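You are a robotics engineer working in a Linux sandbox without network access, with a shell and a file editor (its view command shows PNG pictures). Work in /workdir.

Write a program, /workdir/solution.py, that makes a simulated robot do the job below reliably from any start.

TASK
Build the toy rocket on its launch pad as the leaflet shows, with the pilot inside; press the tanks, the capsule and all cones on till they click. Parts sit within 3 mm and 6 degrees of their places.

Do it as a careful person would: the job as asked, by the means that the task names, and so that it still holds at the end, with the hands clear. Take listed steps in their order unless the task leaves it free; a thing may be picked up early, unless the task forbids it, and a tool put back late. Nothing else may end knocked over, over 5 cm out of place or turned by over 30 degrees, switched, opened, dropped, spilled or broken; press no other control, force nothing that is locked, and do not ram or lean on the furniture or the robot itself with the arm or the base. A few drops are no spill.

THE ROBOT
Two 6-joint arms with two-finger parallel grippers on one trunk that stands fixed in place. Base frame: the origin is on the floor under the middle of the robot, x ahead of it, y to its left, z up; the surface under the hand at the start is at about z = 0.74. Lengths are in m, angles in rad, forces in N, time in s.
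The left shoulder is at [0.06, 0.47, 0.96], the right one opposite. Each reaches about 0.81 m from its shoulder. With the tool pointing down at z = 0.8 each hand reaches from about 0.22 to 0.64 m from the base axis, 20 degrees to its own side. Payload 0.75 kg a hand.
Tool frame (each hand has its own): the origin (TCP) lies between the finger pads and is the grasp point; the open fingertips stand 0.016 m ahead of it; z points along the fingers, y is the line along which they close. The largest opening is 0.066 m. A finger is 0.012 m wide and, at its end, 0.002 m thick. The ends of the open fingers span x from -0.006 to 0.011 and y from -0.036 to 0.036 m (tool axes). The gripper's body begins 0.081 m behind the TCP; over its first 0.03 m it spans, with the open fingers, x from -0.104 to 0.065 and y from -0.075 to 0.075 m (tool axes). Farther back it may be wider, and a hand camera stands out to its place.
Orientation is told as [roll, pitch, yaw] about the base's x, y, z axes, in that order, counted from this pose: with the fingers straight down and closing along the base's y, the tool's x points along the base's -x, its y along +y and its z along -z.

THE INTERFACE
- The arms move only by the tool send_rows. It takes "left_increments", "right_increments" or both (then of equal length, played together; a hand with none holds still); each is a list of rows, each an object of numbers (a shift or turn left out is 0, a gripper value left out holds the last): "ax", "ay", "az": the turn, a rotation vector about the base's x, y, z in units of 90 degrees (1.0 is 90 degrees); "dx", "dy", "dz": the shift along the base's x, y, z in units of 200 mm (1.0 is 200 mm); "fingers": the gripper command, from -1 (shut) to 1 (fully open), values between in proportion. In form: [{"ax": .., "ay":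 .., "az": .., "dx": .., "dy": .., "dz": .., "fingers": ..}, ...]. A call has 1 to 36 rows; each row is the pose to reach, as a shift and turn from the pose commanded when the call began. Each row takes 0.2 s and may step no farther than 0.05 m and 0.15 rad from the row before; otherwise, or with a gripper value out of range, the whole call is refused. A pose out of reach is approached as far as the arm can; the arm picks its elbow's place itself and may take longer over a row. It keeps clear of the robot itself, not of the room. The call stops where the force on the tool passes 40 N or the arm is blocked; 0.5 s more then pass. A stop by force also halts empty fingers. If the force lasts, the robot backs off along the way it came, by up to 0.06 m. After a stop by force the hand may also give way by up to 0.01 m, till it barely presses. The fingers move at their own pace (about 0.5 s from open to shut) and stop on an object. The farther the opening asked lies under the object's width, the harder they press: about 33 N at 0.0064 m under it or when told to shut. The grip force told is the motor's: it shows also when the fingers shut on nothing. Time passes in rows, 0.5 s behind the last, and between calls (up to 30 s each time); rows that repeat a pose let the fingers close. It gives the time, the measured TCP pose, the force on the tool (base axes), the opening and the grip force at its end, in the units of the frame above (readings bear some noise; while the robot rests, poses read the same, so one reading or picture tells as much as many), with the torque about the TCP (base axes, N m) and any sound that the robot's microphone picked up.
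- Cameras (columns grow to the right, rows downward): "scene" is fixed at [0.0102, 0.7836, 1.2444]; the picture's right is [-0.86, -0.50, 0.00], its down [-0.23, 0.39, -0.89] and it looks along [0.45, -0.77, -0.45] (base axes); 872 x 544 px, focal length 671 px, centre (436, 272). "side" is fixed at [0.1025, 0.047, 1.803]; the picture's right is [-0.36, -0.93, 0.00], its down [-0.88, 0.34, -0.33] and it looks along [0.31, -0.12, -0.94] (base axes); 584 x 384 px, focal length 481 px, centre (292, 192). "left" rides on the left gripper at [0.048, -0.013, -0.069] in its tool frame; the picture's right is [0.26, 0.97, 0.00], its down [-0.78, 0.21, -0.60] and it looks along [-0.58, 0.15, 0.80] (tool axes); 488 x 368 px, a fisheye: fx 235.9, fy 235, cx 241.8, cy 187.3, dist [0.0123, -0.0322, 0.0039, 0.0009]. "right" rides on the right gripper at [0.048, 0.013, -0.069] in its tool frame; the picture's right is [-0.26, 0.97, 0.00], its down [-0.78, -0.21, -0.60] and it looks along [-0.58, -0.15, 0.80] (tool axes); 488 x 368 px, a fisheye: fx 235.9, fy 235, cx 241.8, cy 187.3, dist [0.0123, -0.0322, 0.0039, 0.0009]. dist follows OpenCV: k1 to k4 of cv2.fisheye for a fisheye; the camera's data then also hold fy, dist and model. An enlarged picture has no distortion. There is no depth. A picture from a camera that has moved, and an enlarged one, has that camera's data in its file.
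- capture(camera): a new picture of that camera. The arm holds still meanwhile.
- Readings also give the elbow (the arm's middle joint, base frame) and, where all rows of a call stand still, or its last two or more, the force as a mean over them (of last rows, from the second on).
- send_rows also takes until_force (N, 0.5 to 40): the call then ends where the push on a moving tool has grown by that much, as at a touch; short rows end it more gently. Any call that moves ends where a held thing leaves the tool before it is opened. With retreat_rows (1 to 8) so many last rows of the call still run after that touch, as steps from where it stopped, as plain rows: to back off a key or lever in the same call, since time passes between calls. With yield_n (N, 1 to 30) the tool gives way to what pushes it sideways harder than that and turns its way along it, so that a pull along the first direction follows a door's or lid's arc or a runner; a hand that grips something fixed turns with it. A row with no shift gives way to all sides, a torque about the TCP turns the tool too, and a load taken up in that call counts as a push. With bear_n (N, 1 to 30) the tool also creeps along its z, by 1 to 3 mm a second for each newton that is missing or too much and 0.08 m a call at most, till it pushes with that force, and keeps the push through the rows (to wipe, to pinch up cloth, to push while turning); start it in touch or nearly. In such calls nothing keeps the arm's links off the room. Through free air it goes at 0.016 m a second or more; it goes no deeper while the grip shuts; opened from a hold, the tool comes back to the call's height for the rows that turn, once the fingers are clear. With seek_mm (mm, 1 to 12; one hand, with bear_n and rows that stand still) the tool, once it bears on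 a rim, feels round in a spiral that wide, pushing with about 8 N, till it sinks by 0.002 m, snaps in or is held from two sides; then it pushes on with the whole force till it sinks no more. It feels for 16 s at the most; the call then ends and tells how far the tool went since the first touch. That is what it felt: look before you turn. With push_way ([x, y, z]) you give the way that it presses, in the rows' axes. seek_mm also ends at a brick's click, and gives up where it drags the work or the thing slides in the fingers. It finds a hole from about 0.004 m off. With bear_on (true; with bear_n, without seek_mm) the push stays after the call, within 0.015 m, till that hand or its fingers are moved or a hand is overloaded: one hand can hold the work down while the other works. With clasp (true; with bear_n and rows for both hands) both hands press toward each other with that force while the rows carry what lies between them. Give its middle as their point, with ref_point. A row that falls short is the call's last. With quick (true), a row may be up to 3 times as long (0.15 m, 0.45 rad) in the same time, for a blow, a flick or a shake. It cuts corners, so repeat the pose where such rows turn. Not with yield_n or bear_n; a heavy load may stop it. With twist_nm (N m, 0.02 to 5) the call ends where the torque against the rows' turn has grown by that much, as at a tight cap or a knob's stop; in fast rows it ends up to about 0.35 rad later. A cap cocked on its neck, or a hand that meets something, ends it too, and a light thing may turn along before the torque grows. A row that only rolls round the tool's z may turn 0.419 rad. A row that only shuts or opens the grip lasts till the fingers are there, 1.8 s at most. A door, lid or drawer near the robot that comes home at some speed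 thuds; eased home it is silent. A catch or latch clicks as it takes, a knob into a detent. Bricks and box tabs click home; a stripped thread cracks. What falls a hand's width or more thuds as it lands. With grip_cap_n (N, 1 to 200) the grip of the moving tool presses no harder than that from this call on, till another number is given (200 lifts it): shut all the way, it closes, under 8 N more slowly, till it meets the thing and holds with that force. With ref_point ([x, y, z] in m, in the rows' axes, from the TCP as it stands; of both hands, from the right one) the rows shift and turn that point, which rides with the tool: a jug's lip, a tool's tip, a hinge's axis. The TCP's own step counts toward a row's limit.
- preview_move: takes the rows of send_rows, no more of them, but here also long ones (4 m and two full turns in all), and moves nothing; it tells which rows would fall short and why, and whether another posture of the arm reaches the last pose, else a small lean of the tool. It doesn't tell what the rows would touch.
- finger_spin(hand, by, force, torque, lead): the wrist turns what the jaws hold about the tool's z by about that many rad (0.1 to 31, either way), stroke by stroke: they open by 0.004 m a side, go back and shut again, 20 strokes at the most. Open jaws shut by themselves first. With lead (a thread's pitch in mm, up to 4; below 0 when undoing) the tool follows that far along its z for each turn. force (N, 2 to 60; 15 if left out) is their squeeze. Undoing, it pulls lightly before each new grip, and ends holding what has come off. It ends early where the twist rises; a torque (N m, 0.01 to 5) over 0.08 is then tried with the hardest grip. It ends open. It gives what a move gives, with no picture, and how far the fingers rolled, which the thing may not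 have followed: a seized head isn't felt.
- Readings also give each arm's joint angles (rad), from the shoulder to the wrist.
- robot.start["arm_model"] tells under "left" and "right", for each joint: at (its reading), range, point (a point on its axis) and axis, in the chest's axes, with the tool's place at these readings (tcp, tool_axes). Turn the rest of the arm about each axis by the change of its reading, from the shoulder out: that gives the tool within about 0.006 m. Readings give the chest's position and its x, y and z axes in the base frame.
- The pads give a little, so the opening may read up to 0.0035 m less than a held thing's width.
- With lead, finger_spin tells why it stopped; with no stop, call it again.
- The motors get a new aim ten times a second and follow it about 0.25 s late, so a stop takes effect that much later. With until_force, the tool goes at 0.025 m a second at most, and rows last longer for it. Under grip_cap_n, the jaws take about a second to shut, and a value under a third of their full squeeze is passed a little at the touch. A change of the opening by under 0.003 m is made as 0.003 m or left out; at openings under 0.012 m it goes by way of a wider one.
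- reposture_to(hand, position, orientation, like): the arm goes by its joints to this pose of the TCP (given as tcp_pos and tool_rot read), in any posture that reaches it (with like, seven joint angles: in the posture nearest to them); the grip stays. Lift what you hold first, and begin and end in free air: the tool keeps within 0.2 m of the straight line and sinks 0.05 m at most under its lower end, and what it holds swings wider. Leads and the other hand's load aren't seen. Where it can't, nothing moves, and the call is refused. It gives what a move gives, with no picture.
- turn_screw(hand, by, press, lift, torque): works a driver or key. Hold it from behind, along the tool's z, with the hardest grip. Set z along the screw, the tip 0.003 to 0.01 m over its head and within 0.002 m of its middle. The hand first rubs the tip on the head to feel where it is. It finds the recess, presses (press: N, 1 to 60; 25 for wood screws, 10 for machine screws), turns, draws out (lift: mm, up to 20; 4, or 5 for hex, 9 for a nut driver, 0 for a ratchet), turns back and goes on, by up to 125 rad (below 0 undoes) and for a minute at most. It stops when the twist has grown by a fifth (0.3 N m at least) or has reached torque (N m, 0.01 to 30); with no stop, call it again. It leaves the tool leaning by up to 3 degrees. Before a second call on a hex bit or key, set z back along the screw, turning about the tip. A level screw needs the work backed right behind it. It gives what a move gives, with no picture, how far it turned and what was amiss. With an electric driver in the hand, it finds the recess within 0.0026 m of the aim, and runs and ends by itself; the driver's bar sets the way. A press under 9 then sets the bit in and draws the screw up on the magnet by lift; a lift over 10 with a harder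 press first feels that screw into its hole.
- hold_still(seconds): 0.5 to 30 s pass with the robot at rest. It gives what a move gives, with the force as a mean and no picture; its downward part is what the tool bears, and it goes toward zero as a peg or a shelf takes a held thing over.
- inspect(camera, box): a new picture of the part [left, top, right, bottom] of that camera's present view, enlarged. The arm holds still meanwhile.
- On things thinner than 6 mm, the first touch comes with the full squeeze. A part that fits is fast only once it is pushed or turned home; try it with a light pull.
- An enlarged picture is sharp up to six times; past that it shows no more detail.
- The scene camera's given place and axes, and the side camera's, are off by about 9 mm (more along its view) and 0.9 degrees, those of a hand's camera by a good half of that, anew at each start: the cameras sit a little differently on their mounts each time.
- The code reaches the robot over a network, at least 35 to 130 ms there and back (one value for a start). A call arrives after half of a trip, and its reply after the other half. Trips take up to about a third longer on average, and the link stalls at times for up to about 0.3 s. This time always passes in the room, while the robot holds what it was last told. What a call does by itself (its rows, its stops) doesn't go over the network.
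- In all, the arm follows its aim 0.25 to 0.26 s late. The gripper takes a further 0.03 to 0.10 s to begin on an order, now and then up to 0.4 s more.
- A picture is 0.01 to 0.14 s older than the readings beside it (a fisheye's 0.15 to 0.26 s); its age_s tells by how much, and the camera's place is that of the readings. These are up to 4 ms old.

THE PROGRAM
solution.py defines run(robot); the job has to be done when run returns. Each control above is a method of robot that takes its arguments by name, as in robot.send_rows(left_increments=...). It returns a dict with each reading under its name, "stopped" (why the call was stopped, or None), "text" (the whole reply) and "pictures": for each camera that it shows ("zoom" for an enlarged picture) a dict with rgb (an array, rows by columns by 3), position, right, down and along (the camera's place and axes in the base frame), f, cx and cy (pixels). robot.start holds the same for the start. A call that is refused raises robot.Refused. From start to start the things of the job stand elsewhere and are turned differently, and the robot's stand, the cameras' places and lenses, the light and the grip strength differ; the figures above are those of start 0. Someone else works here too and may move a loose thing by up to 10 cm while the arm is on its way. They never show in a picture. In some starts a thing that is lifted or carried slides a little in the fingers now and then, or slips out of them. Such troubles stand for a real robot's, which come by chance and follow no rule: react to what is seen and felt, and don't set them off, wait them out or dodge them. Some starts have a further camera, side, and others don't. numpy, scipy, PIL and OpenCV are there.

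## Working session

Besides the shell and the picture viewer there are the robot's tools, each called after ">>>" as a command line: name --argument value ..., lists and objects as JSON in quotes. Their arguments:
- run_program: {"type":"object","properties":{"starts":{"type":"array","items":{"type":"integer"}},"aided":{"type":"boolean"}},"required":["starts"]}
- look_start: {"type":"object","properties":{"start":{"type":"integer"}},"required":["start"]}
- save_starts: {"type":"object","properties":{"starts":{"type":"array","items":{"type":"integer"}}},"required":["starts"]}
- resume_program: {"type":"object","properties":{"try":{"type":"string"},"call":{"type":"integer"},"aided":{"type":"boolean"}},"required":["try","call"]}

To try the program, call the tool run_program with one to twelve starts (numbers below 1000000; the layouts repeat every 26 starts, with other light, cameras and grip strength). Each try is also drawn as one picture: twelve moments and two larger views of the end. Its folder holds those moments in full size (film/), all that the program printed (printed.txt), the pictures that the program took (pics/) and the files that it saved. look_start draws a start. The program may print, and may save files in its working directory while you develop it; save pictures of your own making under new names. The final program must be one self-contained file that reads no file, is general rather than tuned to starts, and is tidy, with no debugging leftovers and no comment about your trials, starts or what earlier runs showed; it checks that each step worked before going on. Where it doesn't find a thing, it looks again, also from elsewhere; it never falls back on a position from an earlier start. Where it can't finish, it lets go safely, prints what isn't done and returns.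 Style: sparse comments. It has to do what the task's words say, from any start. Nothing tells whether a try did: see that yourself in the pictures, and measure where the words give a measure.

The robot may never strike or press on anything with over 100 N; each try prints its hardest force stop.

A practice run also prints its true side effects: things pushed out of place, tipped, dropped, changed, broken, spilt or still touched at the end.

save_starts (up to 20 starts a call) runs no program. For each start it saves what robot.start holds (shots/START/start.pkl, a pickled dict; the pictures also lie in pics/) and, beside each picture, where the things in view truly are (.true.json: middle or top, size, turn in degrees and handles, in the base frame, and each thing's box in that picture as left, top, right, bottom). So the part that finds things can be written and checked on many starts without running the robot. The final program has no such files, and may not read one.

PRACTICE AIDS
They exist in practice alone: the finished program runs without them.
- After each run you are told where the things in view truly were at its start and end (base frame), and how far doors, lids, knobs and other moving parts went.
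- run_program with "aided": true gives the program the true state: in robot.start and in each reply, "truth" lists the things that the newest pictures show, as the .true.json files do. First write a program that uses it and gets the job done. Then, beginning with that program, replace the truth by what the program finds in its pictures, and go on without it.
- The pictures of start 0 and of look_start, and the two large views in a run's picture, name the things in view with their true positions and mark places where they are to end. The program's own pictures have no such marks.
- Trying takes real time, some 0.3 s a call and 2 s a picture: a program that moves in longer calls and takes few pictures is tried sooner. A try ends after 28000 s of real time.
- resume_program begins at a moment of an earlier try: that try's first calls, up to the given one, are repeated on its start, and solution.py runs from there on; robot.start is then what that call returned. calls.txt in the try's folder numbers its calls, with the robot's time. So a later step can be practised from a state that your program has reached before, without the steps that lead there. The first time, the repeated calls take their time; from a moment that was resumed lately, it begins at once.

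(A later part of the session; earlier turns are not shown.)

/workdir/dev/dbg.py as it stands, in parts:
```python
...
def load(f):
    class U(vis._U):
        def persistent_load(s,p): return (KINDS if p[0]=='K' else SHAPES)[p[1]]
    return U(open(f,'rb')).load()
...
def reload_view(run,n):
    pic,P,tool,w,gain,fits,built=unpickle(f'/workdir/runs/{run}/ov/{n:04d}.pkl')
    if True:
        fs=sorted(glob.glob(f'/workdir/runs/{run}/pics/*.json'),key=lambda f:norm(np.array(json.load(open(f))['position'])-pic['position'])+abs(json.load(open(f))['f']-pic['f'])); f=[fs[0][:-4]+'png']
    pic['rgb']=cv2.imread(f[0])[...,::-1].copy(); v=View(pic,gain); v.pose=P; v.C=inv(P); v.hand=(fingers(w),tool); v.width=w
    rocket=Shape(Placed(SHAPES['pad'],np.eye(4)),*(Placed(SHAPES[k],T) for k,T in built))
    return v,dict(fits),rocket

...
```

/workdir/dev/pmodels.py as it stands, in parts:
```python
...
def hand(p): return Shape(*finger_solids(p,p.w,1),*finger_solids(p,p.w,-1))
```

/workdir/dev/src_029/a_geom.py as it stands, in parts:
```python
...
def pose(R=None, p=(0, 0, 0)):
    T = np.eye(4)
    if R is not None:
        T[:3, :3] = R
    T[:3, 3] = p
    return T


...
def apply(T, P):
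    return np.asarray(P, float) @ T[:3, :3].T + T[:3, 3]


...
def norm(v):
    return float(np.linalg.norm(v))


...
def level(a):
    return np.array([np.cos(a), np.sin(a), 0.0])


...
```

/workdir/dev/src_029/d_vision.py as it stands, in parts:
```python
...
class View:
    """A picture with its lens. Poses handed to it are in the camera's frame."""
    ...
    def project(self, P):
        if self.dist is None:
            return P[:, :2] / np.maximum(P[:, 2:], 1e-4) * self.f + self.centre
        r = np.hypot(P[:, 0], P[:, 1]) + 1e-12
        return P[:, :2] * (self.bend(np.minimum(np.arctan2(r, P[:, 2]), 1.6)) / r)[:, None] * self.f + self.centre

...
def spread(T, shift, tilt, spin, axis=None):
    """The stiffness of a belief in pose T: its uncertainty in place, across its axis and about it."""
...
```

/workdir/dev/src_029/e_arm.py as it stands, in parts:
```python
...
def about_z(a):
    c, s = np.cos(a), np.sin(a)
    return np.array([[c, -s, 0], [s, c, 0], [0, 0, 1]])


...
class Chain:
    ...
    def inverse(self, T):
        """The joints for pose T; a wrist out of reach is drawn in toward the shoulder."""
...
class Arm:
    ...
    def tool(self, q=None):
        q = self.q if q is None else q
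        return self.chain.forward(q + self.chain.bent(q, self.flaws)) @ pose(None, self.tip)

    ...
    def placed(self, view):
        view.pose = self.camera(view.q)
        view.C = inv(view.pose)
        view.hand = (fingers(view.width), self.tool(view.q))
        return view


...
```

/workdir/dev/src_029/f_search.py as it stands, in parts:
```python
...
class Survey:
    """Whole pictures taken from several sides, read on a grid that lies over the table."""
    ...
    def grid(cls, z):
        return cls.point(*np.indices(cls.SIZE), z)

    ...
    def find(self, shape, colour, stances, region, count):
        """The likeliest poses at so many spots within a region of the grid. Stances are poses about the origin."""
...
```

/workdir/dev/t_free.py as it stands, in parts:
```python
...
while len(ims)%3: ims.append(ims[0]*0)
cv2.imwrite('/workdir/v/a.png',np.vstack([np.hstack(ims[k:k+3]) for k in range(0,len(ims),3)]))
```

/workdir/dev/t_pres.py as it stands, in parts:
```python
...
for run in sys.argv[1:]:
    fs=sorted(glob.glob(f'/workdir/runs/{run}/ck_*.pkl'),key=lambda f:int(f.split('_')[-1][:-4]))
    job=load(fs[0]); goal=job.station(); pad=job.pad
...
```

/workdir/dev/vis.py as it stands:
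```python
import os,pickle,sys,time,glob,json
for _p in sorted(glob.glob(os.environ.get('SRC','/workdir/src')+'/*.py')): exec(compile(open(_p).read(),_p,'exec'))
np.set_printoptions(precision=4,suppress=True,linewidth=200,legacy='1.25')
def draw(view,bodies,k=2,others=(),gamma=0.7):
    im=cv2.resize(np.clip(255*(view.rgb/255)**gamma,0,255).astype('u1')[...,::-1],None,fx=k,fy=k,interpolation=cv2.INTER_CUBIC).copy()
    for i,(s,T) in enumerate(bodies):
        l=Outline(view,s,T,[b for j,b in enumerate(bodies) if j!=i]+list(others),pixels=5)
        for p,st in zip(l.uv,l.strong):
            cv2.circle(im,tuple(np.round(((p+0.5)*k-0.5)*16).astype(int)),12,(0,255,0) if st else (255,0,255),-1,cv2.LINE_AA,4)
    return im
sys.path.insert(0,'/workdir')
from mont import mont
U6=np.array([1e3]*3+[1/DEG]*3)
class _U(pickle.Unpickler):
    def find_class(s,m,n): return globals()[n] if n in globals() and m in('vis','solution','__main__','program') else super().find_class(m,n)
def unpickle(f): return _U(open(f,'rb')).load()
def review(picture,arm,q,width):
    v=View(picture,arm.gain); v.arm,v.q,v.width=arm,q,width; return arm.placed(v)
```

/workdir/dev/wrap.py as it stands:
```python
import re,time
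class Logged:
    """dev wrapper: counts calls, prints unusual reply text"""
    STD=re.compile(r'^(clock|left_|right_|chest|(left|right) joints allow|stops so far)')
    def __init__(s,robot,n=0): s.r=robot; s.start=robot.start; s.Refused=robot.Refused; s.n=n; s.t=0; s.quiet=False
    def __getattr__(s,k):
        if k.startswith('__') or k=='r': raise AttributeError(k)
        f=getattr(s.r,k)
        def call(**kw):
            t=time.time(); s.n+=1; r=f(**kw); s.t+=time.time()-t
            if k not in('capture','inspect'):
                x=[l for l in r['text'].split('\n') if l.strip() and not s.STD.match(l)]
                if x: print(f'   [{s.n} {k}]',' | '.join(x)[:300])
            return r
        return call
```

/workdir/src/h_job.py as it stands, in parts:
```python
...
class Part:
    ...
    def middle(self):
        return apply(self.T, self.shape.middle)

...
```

View /workdir/v/b.png

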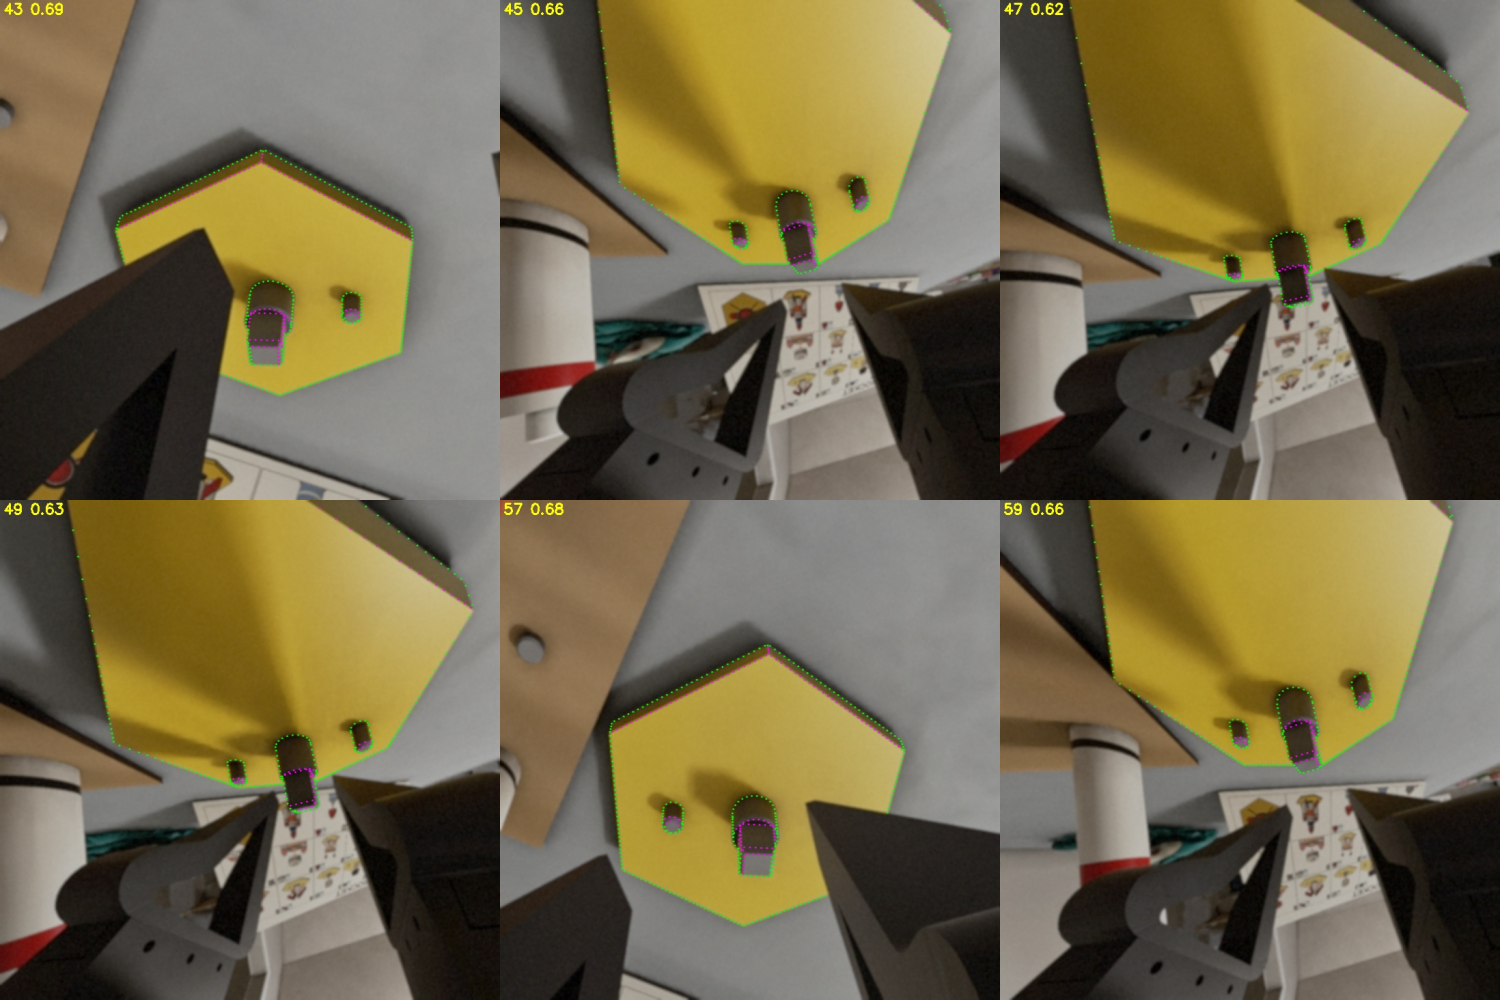

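```bash
cd /workdir/dev; cat > t_slid.py <<'E'
# in-hand movement between the last sight before the grip and each later picture of the held part
from dbg import *
for d in sorted(glob.glob('/workdir/runs/02[7-9]_*')+glob.glob('/workdir/runs/03*')):
    out=[]; last=None; ref=None
    for p in sorted(glob.glob(d+'/ov/*.pkl')):
        n=int(p[-8:-4]); pic,P,tool,w,gain,fits,built=unpickle(p); fits=dict(fits)
        ks=[k for k in fits if k not in('rocket','pad')]
        if len(ks)!=1 or n<40: continue
        k=ks[0]; kind=KINDS[k]; g=apply(inv(tool)@fits[k],kind.grip); H=inv(tool)@fits[k]
        if 'rocket' not in fits: ref=(k,g,H); done=False; continue
        if ref and ref[0]==k and abs(w-kind.width)<.006:
            dd=(tool[:3,:3]@(g-ref[1]))*1e3; ang=np.arccos(min(1,H[:3,2]@ref[2][:3,2]))/DEG
            if (norm(dd)>4.5 or ang>7) and not done: out.append(f'{k}@{n} {dd.round()} {ang:.0f}'); done=True
    if out: print(os.path.basename(d),'; '.join(out))
E
python t_slid.py; grep -n "left the tool" -B3 ../runs/024_start3/log.txt ../runs/024_start5/log.txt | cut -c1-170; for r in 028_start17:177 029_start17:208 030_start44:219; do sed -n "$((${r#*:}-1)),$((${r#*:}+1))p" ../runs/${r%:*}/calls.txt | cut -c1-120; done
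```

```text
027_start0 fin@254 [ 0. -0.  5.] 4
027_start10 fin@197 [ 0. -4.  6.] 3; pilot@551 [ 2. -1.  2.] 13
027_start12 fin@261 [ 1. -4.  7.] 1
027_start2 pilot@530 [ 2. -1.  1.] 17
027_start24 fin@237 [ 2. -2.  4.] 1
027_start7 fin@238 [ 2. -2.  4.] 1
027_start9 fin@233 [-1.  8.  1.] 4
028_start13 fin@180 [-0. -1. -7.] 5; pilot@533 [ 0.  0. -1.] 10
028_start15 capsule@457 [4. 3. 1.] 0
028_start16 fin@230 [-3. -1.  5.] 2; pilot@588 [ 1. -0.  1.] 18
028_start17 fin@183 [  0.  -4. -18.] 13
028_start18 yoke@352 [-0. -1.  0.] 11; nose@534 [-0.  1. -7.] 2
028_start19 yoke@347 [-0.  1.  1.] 11
028_start20 pilot@535 [1. 2. 2.] 8
028_start21 fin@114 [ 0. -2. -5.] 3; yoke@302 [ 1.  1. -6.] 1; pilot@469 [1. 0. 1.] 12
028_start22 adapter@459 [1. 1. 0.] 9; pilot@525 [ 1. -0.  1.] 11
029_start25 fin@158 [-3. -1.  4.] 2; yoke@501 [1. 1. 1.] 13
029_start32 fin@246 [-3. -1.  4.] 2; fin@281 [ 0. -2.  4.] 1; fuel@309 [  1.  -0. -12.] 2
029_start34 fuel@293 [ -1.  -1. -13.] 1
030_start23 fin@128 [ 1. -4.  5.] 2; fin@252 [ 1. -2.  4.] 1
030_start25 fin@115 [ 2. -2.  3.] 2
030_start27 fin@108 [ 1. -4.  2.] 8
030_start44 fin@109 [ 1.  4. -1.] 5
030_start49 tail@102 [  0.   1. -18.] 0
../runs/024_start3/log.txt-5-     pad found 0.70 [ 15. -27.  -0.  -0.  -0.  -3.]
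../runs/024_start3/log.txt-6-[ 0.4006 -0.0413  0.7395] 141.53512650282508
../runs/024_start3/log.txt-7-== pad call 108 cpu 35 wall 232 mem 372
../runs/024_start3/log.txt:8:   [118 send_rows] stopped in row 5 (left hand): the held thing left the tool; the commanded pose is now the measured one
../runs/024_start3/log.txt:9:Trouble: the left arm stopped in row 5 (left hand): the held thing left the tool; the commanded pose is now the measured one.
--
../runs/024_start5/log.txt-1-[0.616  0.0916 0.7396] 79.7530940813416 [0.4 0.1 0.4 0. ]
../runs/024_start5/log.txt-2-[('bell', [627, 505]), ('nose', [607, 289]), ('tail', [465, 369]), ('adapter', [758, 529]), ('fuel', [465, 281]), ('capsule', [551, 283]), ('
../runs/024_start5/log.txt-3-== explored call 32 cpu 32 wall 129 mem 344
../runs/024_start5/log.txt:4:   [38 send_rows] stopped in row 17 (left hand): the held thing left the tool; the commanded pose is now the measured one
../runs/024_start5/log.txt:5:Trouble: the left arm stopped in row 17 (left hand): the held thing left the tool; the commanded pose is now the measured one.
176 325.3 s send_rows
177 327.2 s send_rows
178 328.0 s send_rows
207 387.7 s send_rows
208 389.6 s send_rows
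209 390.4 s send_rows
218 392.4 s send_rows
219 394.3 s send_rows
220 395.1 s send_rows
```

```bash
cd /workdir/dev; cat t_s2.py | head -30; cat vis.py; sed -n 1,108p ../src/a_geom.py; ls ../runs/030_start44/pics | tail -12; ls ../runs/030_start44/*.pkl; sed -n 218,240p ../runs/030_start44/calls.txt | tr '\n' ';'
```

```text
from dbg import *
from truth import things
NAMES={'bell':'engine bell','tail':'tail section','fin':'rocket fin','fuel':'fuel tank','booster':'side booster','yoke':'booster yoke','cone':'booster cone','oxygen':'oxygen tank','adapter':'adapter cone','capsule':'capsule','pilot':'toy pilot','nose':'nose'}
class A:
    def __init__(s,side): s.side=side; s.sign=1 if side=='left' else -1
def tour(S):
    if S in (5,3,24,12,11,14,19,30):
        import t_bench3
        vs,T=t_bench3.tours()[S]
        for k,v in enumerate(vs): v.side='left' if k<5 else 'right'
        return vs,T
    L,T=unpickle(f'/workdir/runs/025_start{S}/tour.pkl'); return [unpack(p) for p in L],T
def mkjob(vs,T):
    job=Job.__new__(Job); job.loose,job.fixtures,job.built=[],[],[]; job.pad=Part(KINDS['pad'],T); job.origin=T[:3,3]
    job.map_floor(Survey(vs)); return job
def judge(S,job):
    tr=things(S); off=job.pad.T[:2,3]-[t for t in tr if t['name']=='launch pad'][0]['centre'][:2]; out=[]
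    for p in job.loose:
        c=[np.array(x['centre'][:2])+off for x in tr if NAMES[p.kind.name] in x['name']]
        m=apply(p.T,p.shape.middle)[:2]
        d=min([norm(m-x) for x in c] or [0])
        if d>0.025: out.append(f'{p.kind.name} {d*1e3:.0f}')
    for k in KINDS.values():
        if k.side and sum(p.kind is k for p in job.loose)<job.wanted(k): out.append('missing '+k.name)
    return out
if __name__=='__main__':
  for S in map(int,sys.argv[1:]):
    vs,T=tour(S); job=mkjob(vs,T); t=time.time()
    for side in('left','right'): job.search(A(side),Survey([v for v in vs if v.side==side]))
    print(S,judge(S,job),round(time.time()-t),flush=True)
import os,pickle,sys,time,glob,json
for _p in sorted(glob.glob(os.environ.get('SRC','/workdir/src')+'/*.py')): exec(compile(open(_p).read(),_p,'exec'))
np.set_printoptions(precision=4,suppress=True,linewidth=200,legacy='1.25')
def draw(view,bodies,k=2,others=(),gamma=0.7):
    im=cv2.resize(np.clip(255*(view.rgb/255)**gamma,0,255).astype('u1')[...,::-1],None,fx=k,fy=k,interpolation=cv2.INTER_CUBIC).copy()
    for i,(s,T) in enumerate(bodies):
        l=Outline(view,s,T,[b for j,b in enumerate(bodies) if j!=i]+list(others),pixels=5)
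        for p,st in zip(l.uv,l.strong):
            cv2.circle(im,tuple(np.round(((p+0.5)*k-0.5)*16).astype(int)),12,(0,255,0) if st else (255,0,255),-1,cv2.LINE_AA,4)
    return im
sys.path.insert(0,'/workdir')
from mont import mont
U6=np.array([1e3]*3+[1/DEG]*3)
class _U(pickle.Unpickler):
    def find_class(s,m,n): return globals()[n] if n in globals() and m in('vis','solution','__main__','program') else super().find_class(m,n)
def unpickle(f): return _U(open(f,'rb')).load()
def review(picture,arm,q,width):
    v=View(picture,arm.gain); v.arm,v.q,v.width=arm,q,width; return arm.placed(v)
import itertools

import cv2
import numpy as np
from scipy.optimize import least_squares, linear_sum_assignment
from scipy.spatial import ConvexHull
from scipy.spatial.transform import Rotation

MM = 0.001
UP = np.array([0.0, 0.0, 1.0])
DEG = np.pi / 180


def rot(v):
    return cv2.Rodrigues(np.asarray(v, float).reshape(3, 1))[0]


def rvec(R):
    return Rotation.from_matrix(R).as_rotvec()


def pose(R=None, p=(0, 0, 0)):
    T = np.eye(4)
    if R is not None:
        T[:3, :3] = R
    T[:3, 3] = p
    return T


def upright(p, yaw=0.0):
    return pose(rot([0, 0, yaw]), p)


def spun(yaw):
    return upright((0, 0, 0), yaw)


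def raised(T, height):
    """T moved along its own z."""
    return T @ pose(None, height * UP)


def inv(T):
    return pose(T[:3, :3].T, -T[:3, :3].T @ T[:3, 3])


def apply(T, P):
    return np.asarray(P, float) @ T[:3, :3].T + T[:3, 3]


def shifted(T, d):
    return pose(T[:3, :3], T[:3, 3] + d)


def nudged(T, x):
    """T moved by x[:3] and turned by x[3:] about its own origin, in the outer frame's axes."""
    return pose(rot(x[3:]) @ T[:3, :3], T[:3, 3] + x[:3])


def turned(T, turn, point):
    """T turned by an outer rotation vector about a point of its own."""
    return pose(rot(turn) @ T[:3, :3], apply(T, point)) @ pose(None, -np.asarray(point))


def gap(A, B):
    """The nudge that takes B to A."""
    return np.r_[A[:3, 3] - B[:3, 3], rvec(A[:3, :3] @ B[:3, :3].T)]


def norm(v):
    return float(np.linalg.norm(v))


def unit(v):
    v = np.asarray(v, float)
    return v / (np.linalg.norm(v, axis=-1, keepdims=True) + 1e-12)


def ortho(M):
    u, _, v = np.linalg.svd(M)
    return u @ v


def wrap(a, period=2 * np.pi):
    return (a + period / 2) % period - period / 2


def heading(v):
    return float(np.arctan2(v[1], v[0]))


def level(a):
    return np.array([np.cos(a), np.sin(a), 0.0])


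def swing(a, b):
    """The least turn that takes direction a to direction b."""
    c = np.cross(a, b)
    return rot(unit(c) * np.arctan2(norm(c), np.dot(a, b)))


def lean(T):
    return float(np.arccos(np.clip(T[2, 2], -1, 1)))


def cross_matrix(v):
    return np.array([[0, -v[2], v[1]], [v[2], 0, -v[0]], [-v[1], v[0], 0]])

291_right.json
291_right.png
293_right.json
293_right.png
296_right.json
296_right.png
299_right.json
299_right.png
301_right.json
301_right.png
303_right.json
303_right.png
../runs/030_start44/ck_124.pkl
../runs/030_start44/ck_147.pkl
../runs/030_start44/ck_213.pkl
../runs/030_start44/ck_35.pkl
../runs/030_start44/ck_45.pkl
../runs/030_start44/ck_72.pkl
../runs/030_start44/ck_96.pkl
218 392.4 s send_rows;219 394.3 s send_rows;220 395.1 s send_rows;221 396.0 s send_rows;222 397.0 s send_rows;223 397.8 s reposture_to;224 402.7 s send_rows;225 402.8 s capture;226 405.4 s send_rows;227 405.5 s capture;228 409.7 s send_rows;229 409.7 s capture;230 415.6 s send_rows;231 415.6 s capture;232 418.9 s send_rows;233 422.3 s send_rows;234 422.3 s capture;235 425.3 s send_rows;236 425.3 s capture;237 429.5 s send_rows;238 429.6 s capture;239 435.4 s send_rows;240 435.4 s capture;
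```

```bash
cd /workdir/dev; cat > t_fall.py <<'E'
from dbg import *
def pictures(run,side,last=4,skip=0):
    fs=sorted(glob.glob(f'/workdir/runs/{run}/pics/*_{side}.json'),key=lambda f:int(os.path.basename(f).split('_')[0]))
    out=[]
    for f in fs[len(fs)-last-skip:len(fs)-skip]:
        j=json.load(open(f)); j['rgb']=cv2.imread(f[:-4]+'png')[...,::-1].copy(); out.append(j)
    return out
def case(run,side='right',skip=0):
    job=load(sorted(glob.glob(f'/workdir/runs/{run}/ck_*.pkl'),key=lambda f:int(f.split('_')[-1][:-4]))[-1]); arm=job.arms[side]; vs=[]
    for pic in pictures(run,side,4,skip):
        v=View(pic,arm.gain); v.q=arm.chain.inverse(v.told@inv(arm.mount)); v.arm,v.width=arm,OPEN; vs.append(arm.placed(v))
    return job,arm,vs
def crops(vs,shape,T,r=45,k=4):
    out=[]
    for v in vs:
        im=draw(v,[(shape,v.C@T)],k=k,others=[(v.hand[0],v.C@v.hand[1])]); u,w=(v.project(apply(v.C@T,shape.middle)[None])[0]*k).astype(int)
        out.append(np.pad(im,((2*r*k,)*2,(2*r*k,)*2,(0,0)))[max(w+r*k,0):,max(u+r*k,0):][:2*r*k,:2*r*k])
    return np.hstack([cv2.resize(o,(360,360)) if o.size else np.zeros((360,360,3),'u1') for o in out])
if __name__=='__main__':
  rows=[]
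  for run,skip in (('030_start44',0),('029_start17',0)):
    job,arm,vs=case(run,skip=skip)
    print(json.load(open(sorted(glob.glob(f'/workdir/runs/{run}/pics/*.json'))[-1])).keys(), len(vs))
    kind=KINDS['fin']; shape=kind.shape; sv=Survey(vs); grid=Survey.grid(0.)
    x,y,_=np.moveaxis(grid-job.origin,-1,0)
    region=(np.abs(x+.04)<.25)&(np.abs(y*arm.sign-.29)<.27)
    for p,r in [(job.pad,.075)]+[(p,.02) for p in job.loose if p.kind is not kind]: region&=np.linalg.norm((grid-p.middle())[...,:2],axis=-1)>r
    st=[pose(about_z(h)@rot([s*np.pi/2,0,0]),[0,0,.008])@pose(None,-shape.middle) for h in np.arange(12)*30*DEG for s in(-1,1)]
    t=time.time(); c=sv.find(shape,kind.colour,st,region,4); print(time.time()-t,[apply(T,shape.middle).round(3) for T in c])
    views=[(v,v.C,[v.hand]) for v in vs]
    mid=apply(c[0],shape.middle); t=time.time()
    leans=[np.zeros(3)]+[.45*level(a) for a in np.arange(4)*np.pi/2]
    starts=[pose(rot(l)@S[:3,:3],mid)@pose(None,-shape.middle) for S in st for l in leans]
    fits=sorted((Fit(shape,T,views,T,spread(T,.008,.25,.25),(6,4,3)) for T in starts),key=lambda f:-f.score); print(time.time()-t)
    for f in fits[:6]: print(round(f.score,2),round(f.count),apply(f.T,shape.middle).round(3),f.T[:3,0].round(2),f.T[:3,1].round(2))
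    rows.append(crops(vs,shape,fits[0].T))
  cv2.imwrite('/workdir/v/a.png',np.vstack(rows))
E
python t_fall.py; ls ../runs/029_start17/pics | tail -22 | grep png | tr '\n' ' '
```

```text
dict_keys(['position', 'right', 'down', 'along', 'f', 'cx', 'cy', 'fy', 'dist', 'model', 'age_s']) 4
5.524280548095703 [array([ 0.477, -0.258,  0.753]), array([ 0.465, -0.381,  0.753]), array([ 0.447, -0.351,  0.753]), array([ 0.489, -0.24 ,  0.753])]
4.780834436416626
0.65 287 [ 0.472 -0.252  0.767] [ 0.51 -0.12  0.85] [ 0.74 -0.44 -0.5 ]
0.62 281 [ 0.472 -0.252  0.767] [ 0.54 -0.13  0.83] [ 0.71 -0.47 -0.53]
0.47 256 [ 0.477 -0.257  0.757] [ 0.86 -0.47  0.19] [ 0.08 -0.25 -0.96]
0.47 229 [ 0.472 -0.253  0.765] [-0.77  0.48 -0.42] [ 0.08 -0.58 -0.81]
0.46 242 [ 0.475 -0.256  0.762] [ 0.78 -0.37  0.5 ] [ 0.35 -0.41 -0.84]
0.44 252 [ 0.472 -0.256  0.763] [ 0.7  -0.71 -0.07] [-0.4  -0.31 -0.86]
dict_keys(['position', 'right', 'down', 'along', 'f', 'cx', 'cy', 'age_s']) 4
3.411764621734619 [array([ 0.417, -0.48 ,  0.753]), array([ 0.3  , -0.381,  0.753]), array([ 0.387, -0.45 ,  0.753]), array([ 0.351, -0.363,  0.753])]
3.547114133834839
0.47 113 [ 0.409 -0.478  0.754] [-0.77 -0.33  0.54] [ 0.6  -0.09  0.79]
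0.43 113 [ 0.413 -0.479  0.749] [ 0.46 -0.63  0.63] [ 0.74 -0.13 -0.66]
0.43 117 [ 0.407 -0.477  0.762] [-0.73 -0.11  0.68] [ 0.68 -0.04  0.73]
0.43 106 [ 0.408 -0.475  0.748] [-0.82 -0.3  -0.48] [-0.47 -0.1   0.87]
0.39 105 [ 0.41  -0.481  0.754] [ 0.51 -0.67 -0.54] [-0.55  0.24 -0.8 ]
0.38 115 [ 0.415 -0.478  0.752] [-0.39 -0.75  0.54] [0.49 0.32 0.81]
285_right.png 287_right.png 289_right.png 291_right.png 294_zoom.png 296_zoom.png 299_right.png 301_right.png 303_right.png 305_right.png 308_zoom.png 
```

```bash
cd /workdir; ls; ls src dev runs | head -120; wc -l src/*.py
```

```text
__pycache__
build.py
dev
last.sh
mont.py
ov.py
pics
runs
shots
solution.py
src
start0
t_reach.py
t_top.py
truth.py
v
dev:
__pycache__
dbg.py
ed.py
hand.pkl
kin.py
main.py
main_tour.py
pad3.pkl
pmodels.py
resume.txt
shapes.pkl
src_027
src_029
t_bench.py
t_bench2.py
t_bench3.py
t_bias.py
t_big.py
t_cal.py
t_cap.py
t_chk.py
t_climb.py
t_err.py
t_fall.py
t_fin.py
t_fin2.py
t_fing.py
t_fing2.py
t_free.py
t_head.py
t_kin.py
t_lag.py
t_low.py
t_mos.py
t_mos2.py
t_near.py
t_near2.py
t_pad.py
t_pilot2.py
t_pink.py
t_pres.py
t_q.py
t_s2.py
t_s3.py
t_s4.py
t_s5.py
t_search.py
t_shape.py
t_sight.py
t_slid.py
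t_slide.py
t_spot.py
t_stiff.py
t_tip.py
t_top2.py
t_x.py
tours.pkl
vis.py
wrap.py

runs:
003_start0
004_start0
005_start0
006_start3
007_start3
008_start3
009_start3
010_start30
010_start5
011_start30
011_start5
012_start11
012_start12
012_start14
012_start19
012_start24
012_start3
012_start30
012_start5
013_start3
013_start5
014_start3
015_start3
016_start3
017_start3
018_start3
019_start3
020_start3
021_start3
022_start3
023_start3
024_start0
024_start11
024_start24
024_start3
024_start5
024_start9
025_start0
025_start1
025_start10
025_start13
025_start15
025_start2
025_start4
025_start6
025_start7
025_start8
026_start0
026_start1
026_start11
026_start2
026_start24
026_start4
026_start5
026_start6
026_start7
026_start8
027_start0
  108 src/a_geom.py
  188 src/b_shapes.py
   82 src/c_models.py
  232 src/d_vision.py
  298 src/e_arm.py
  189 src/f_search.py
  143 src/g_plan.py
  594 src/h_job.py
 1834 total
```

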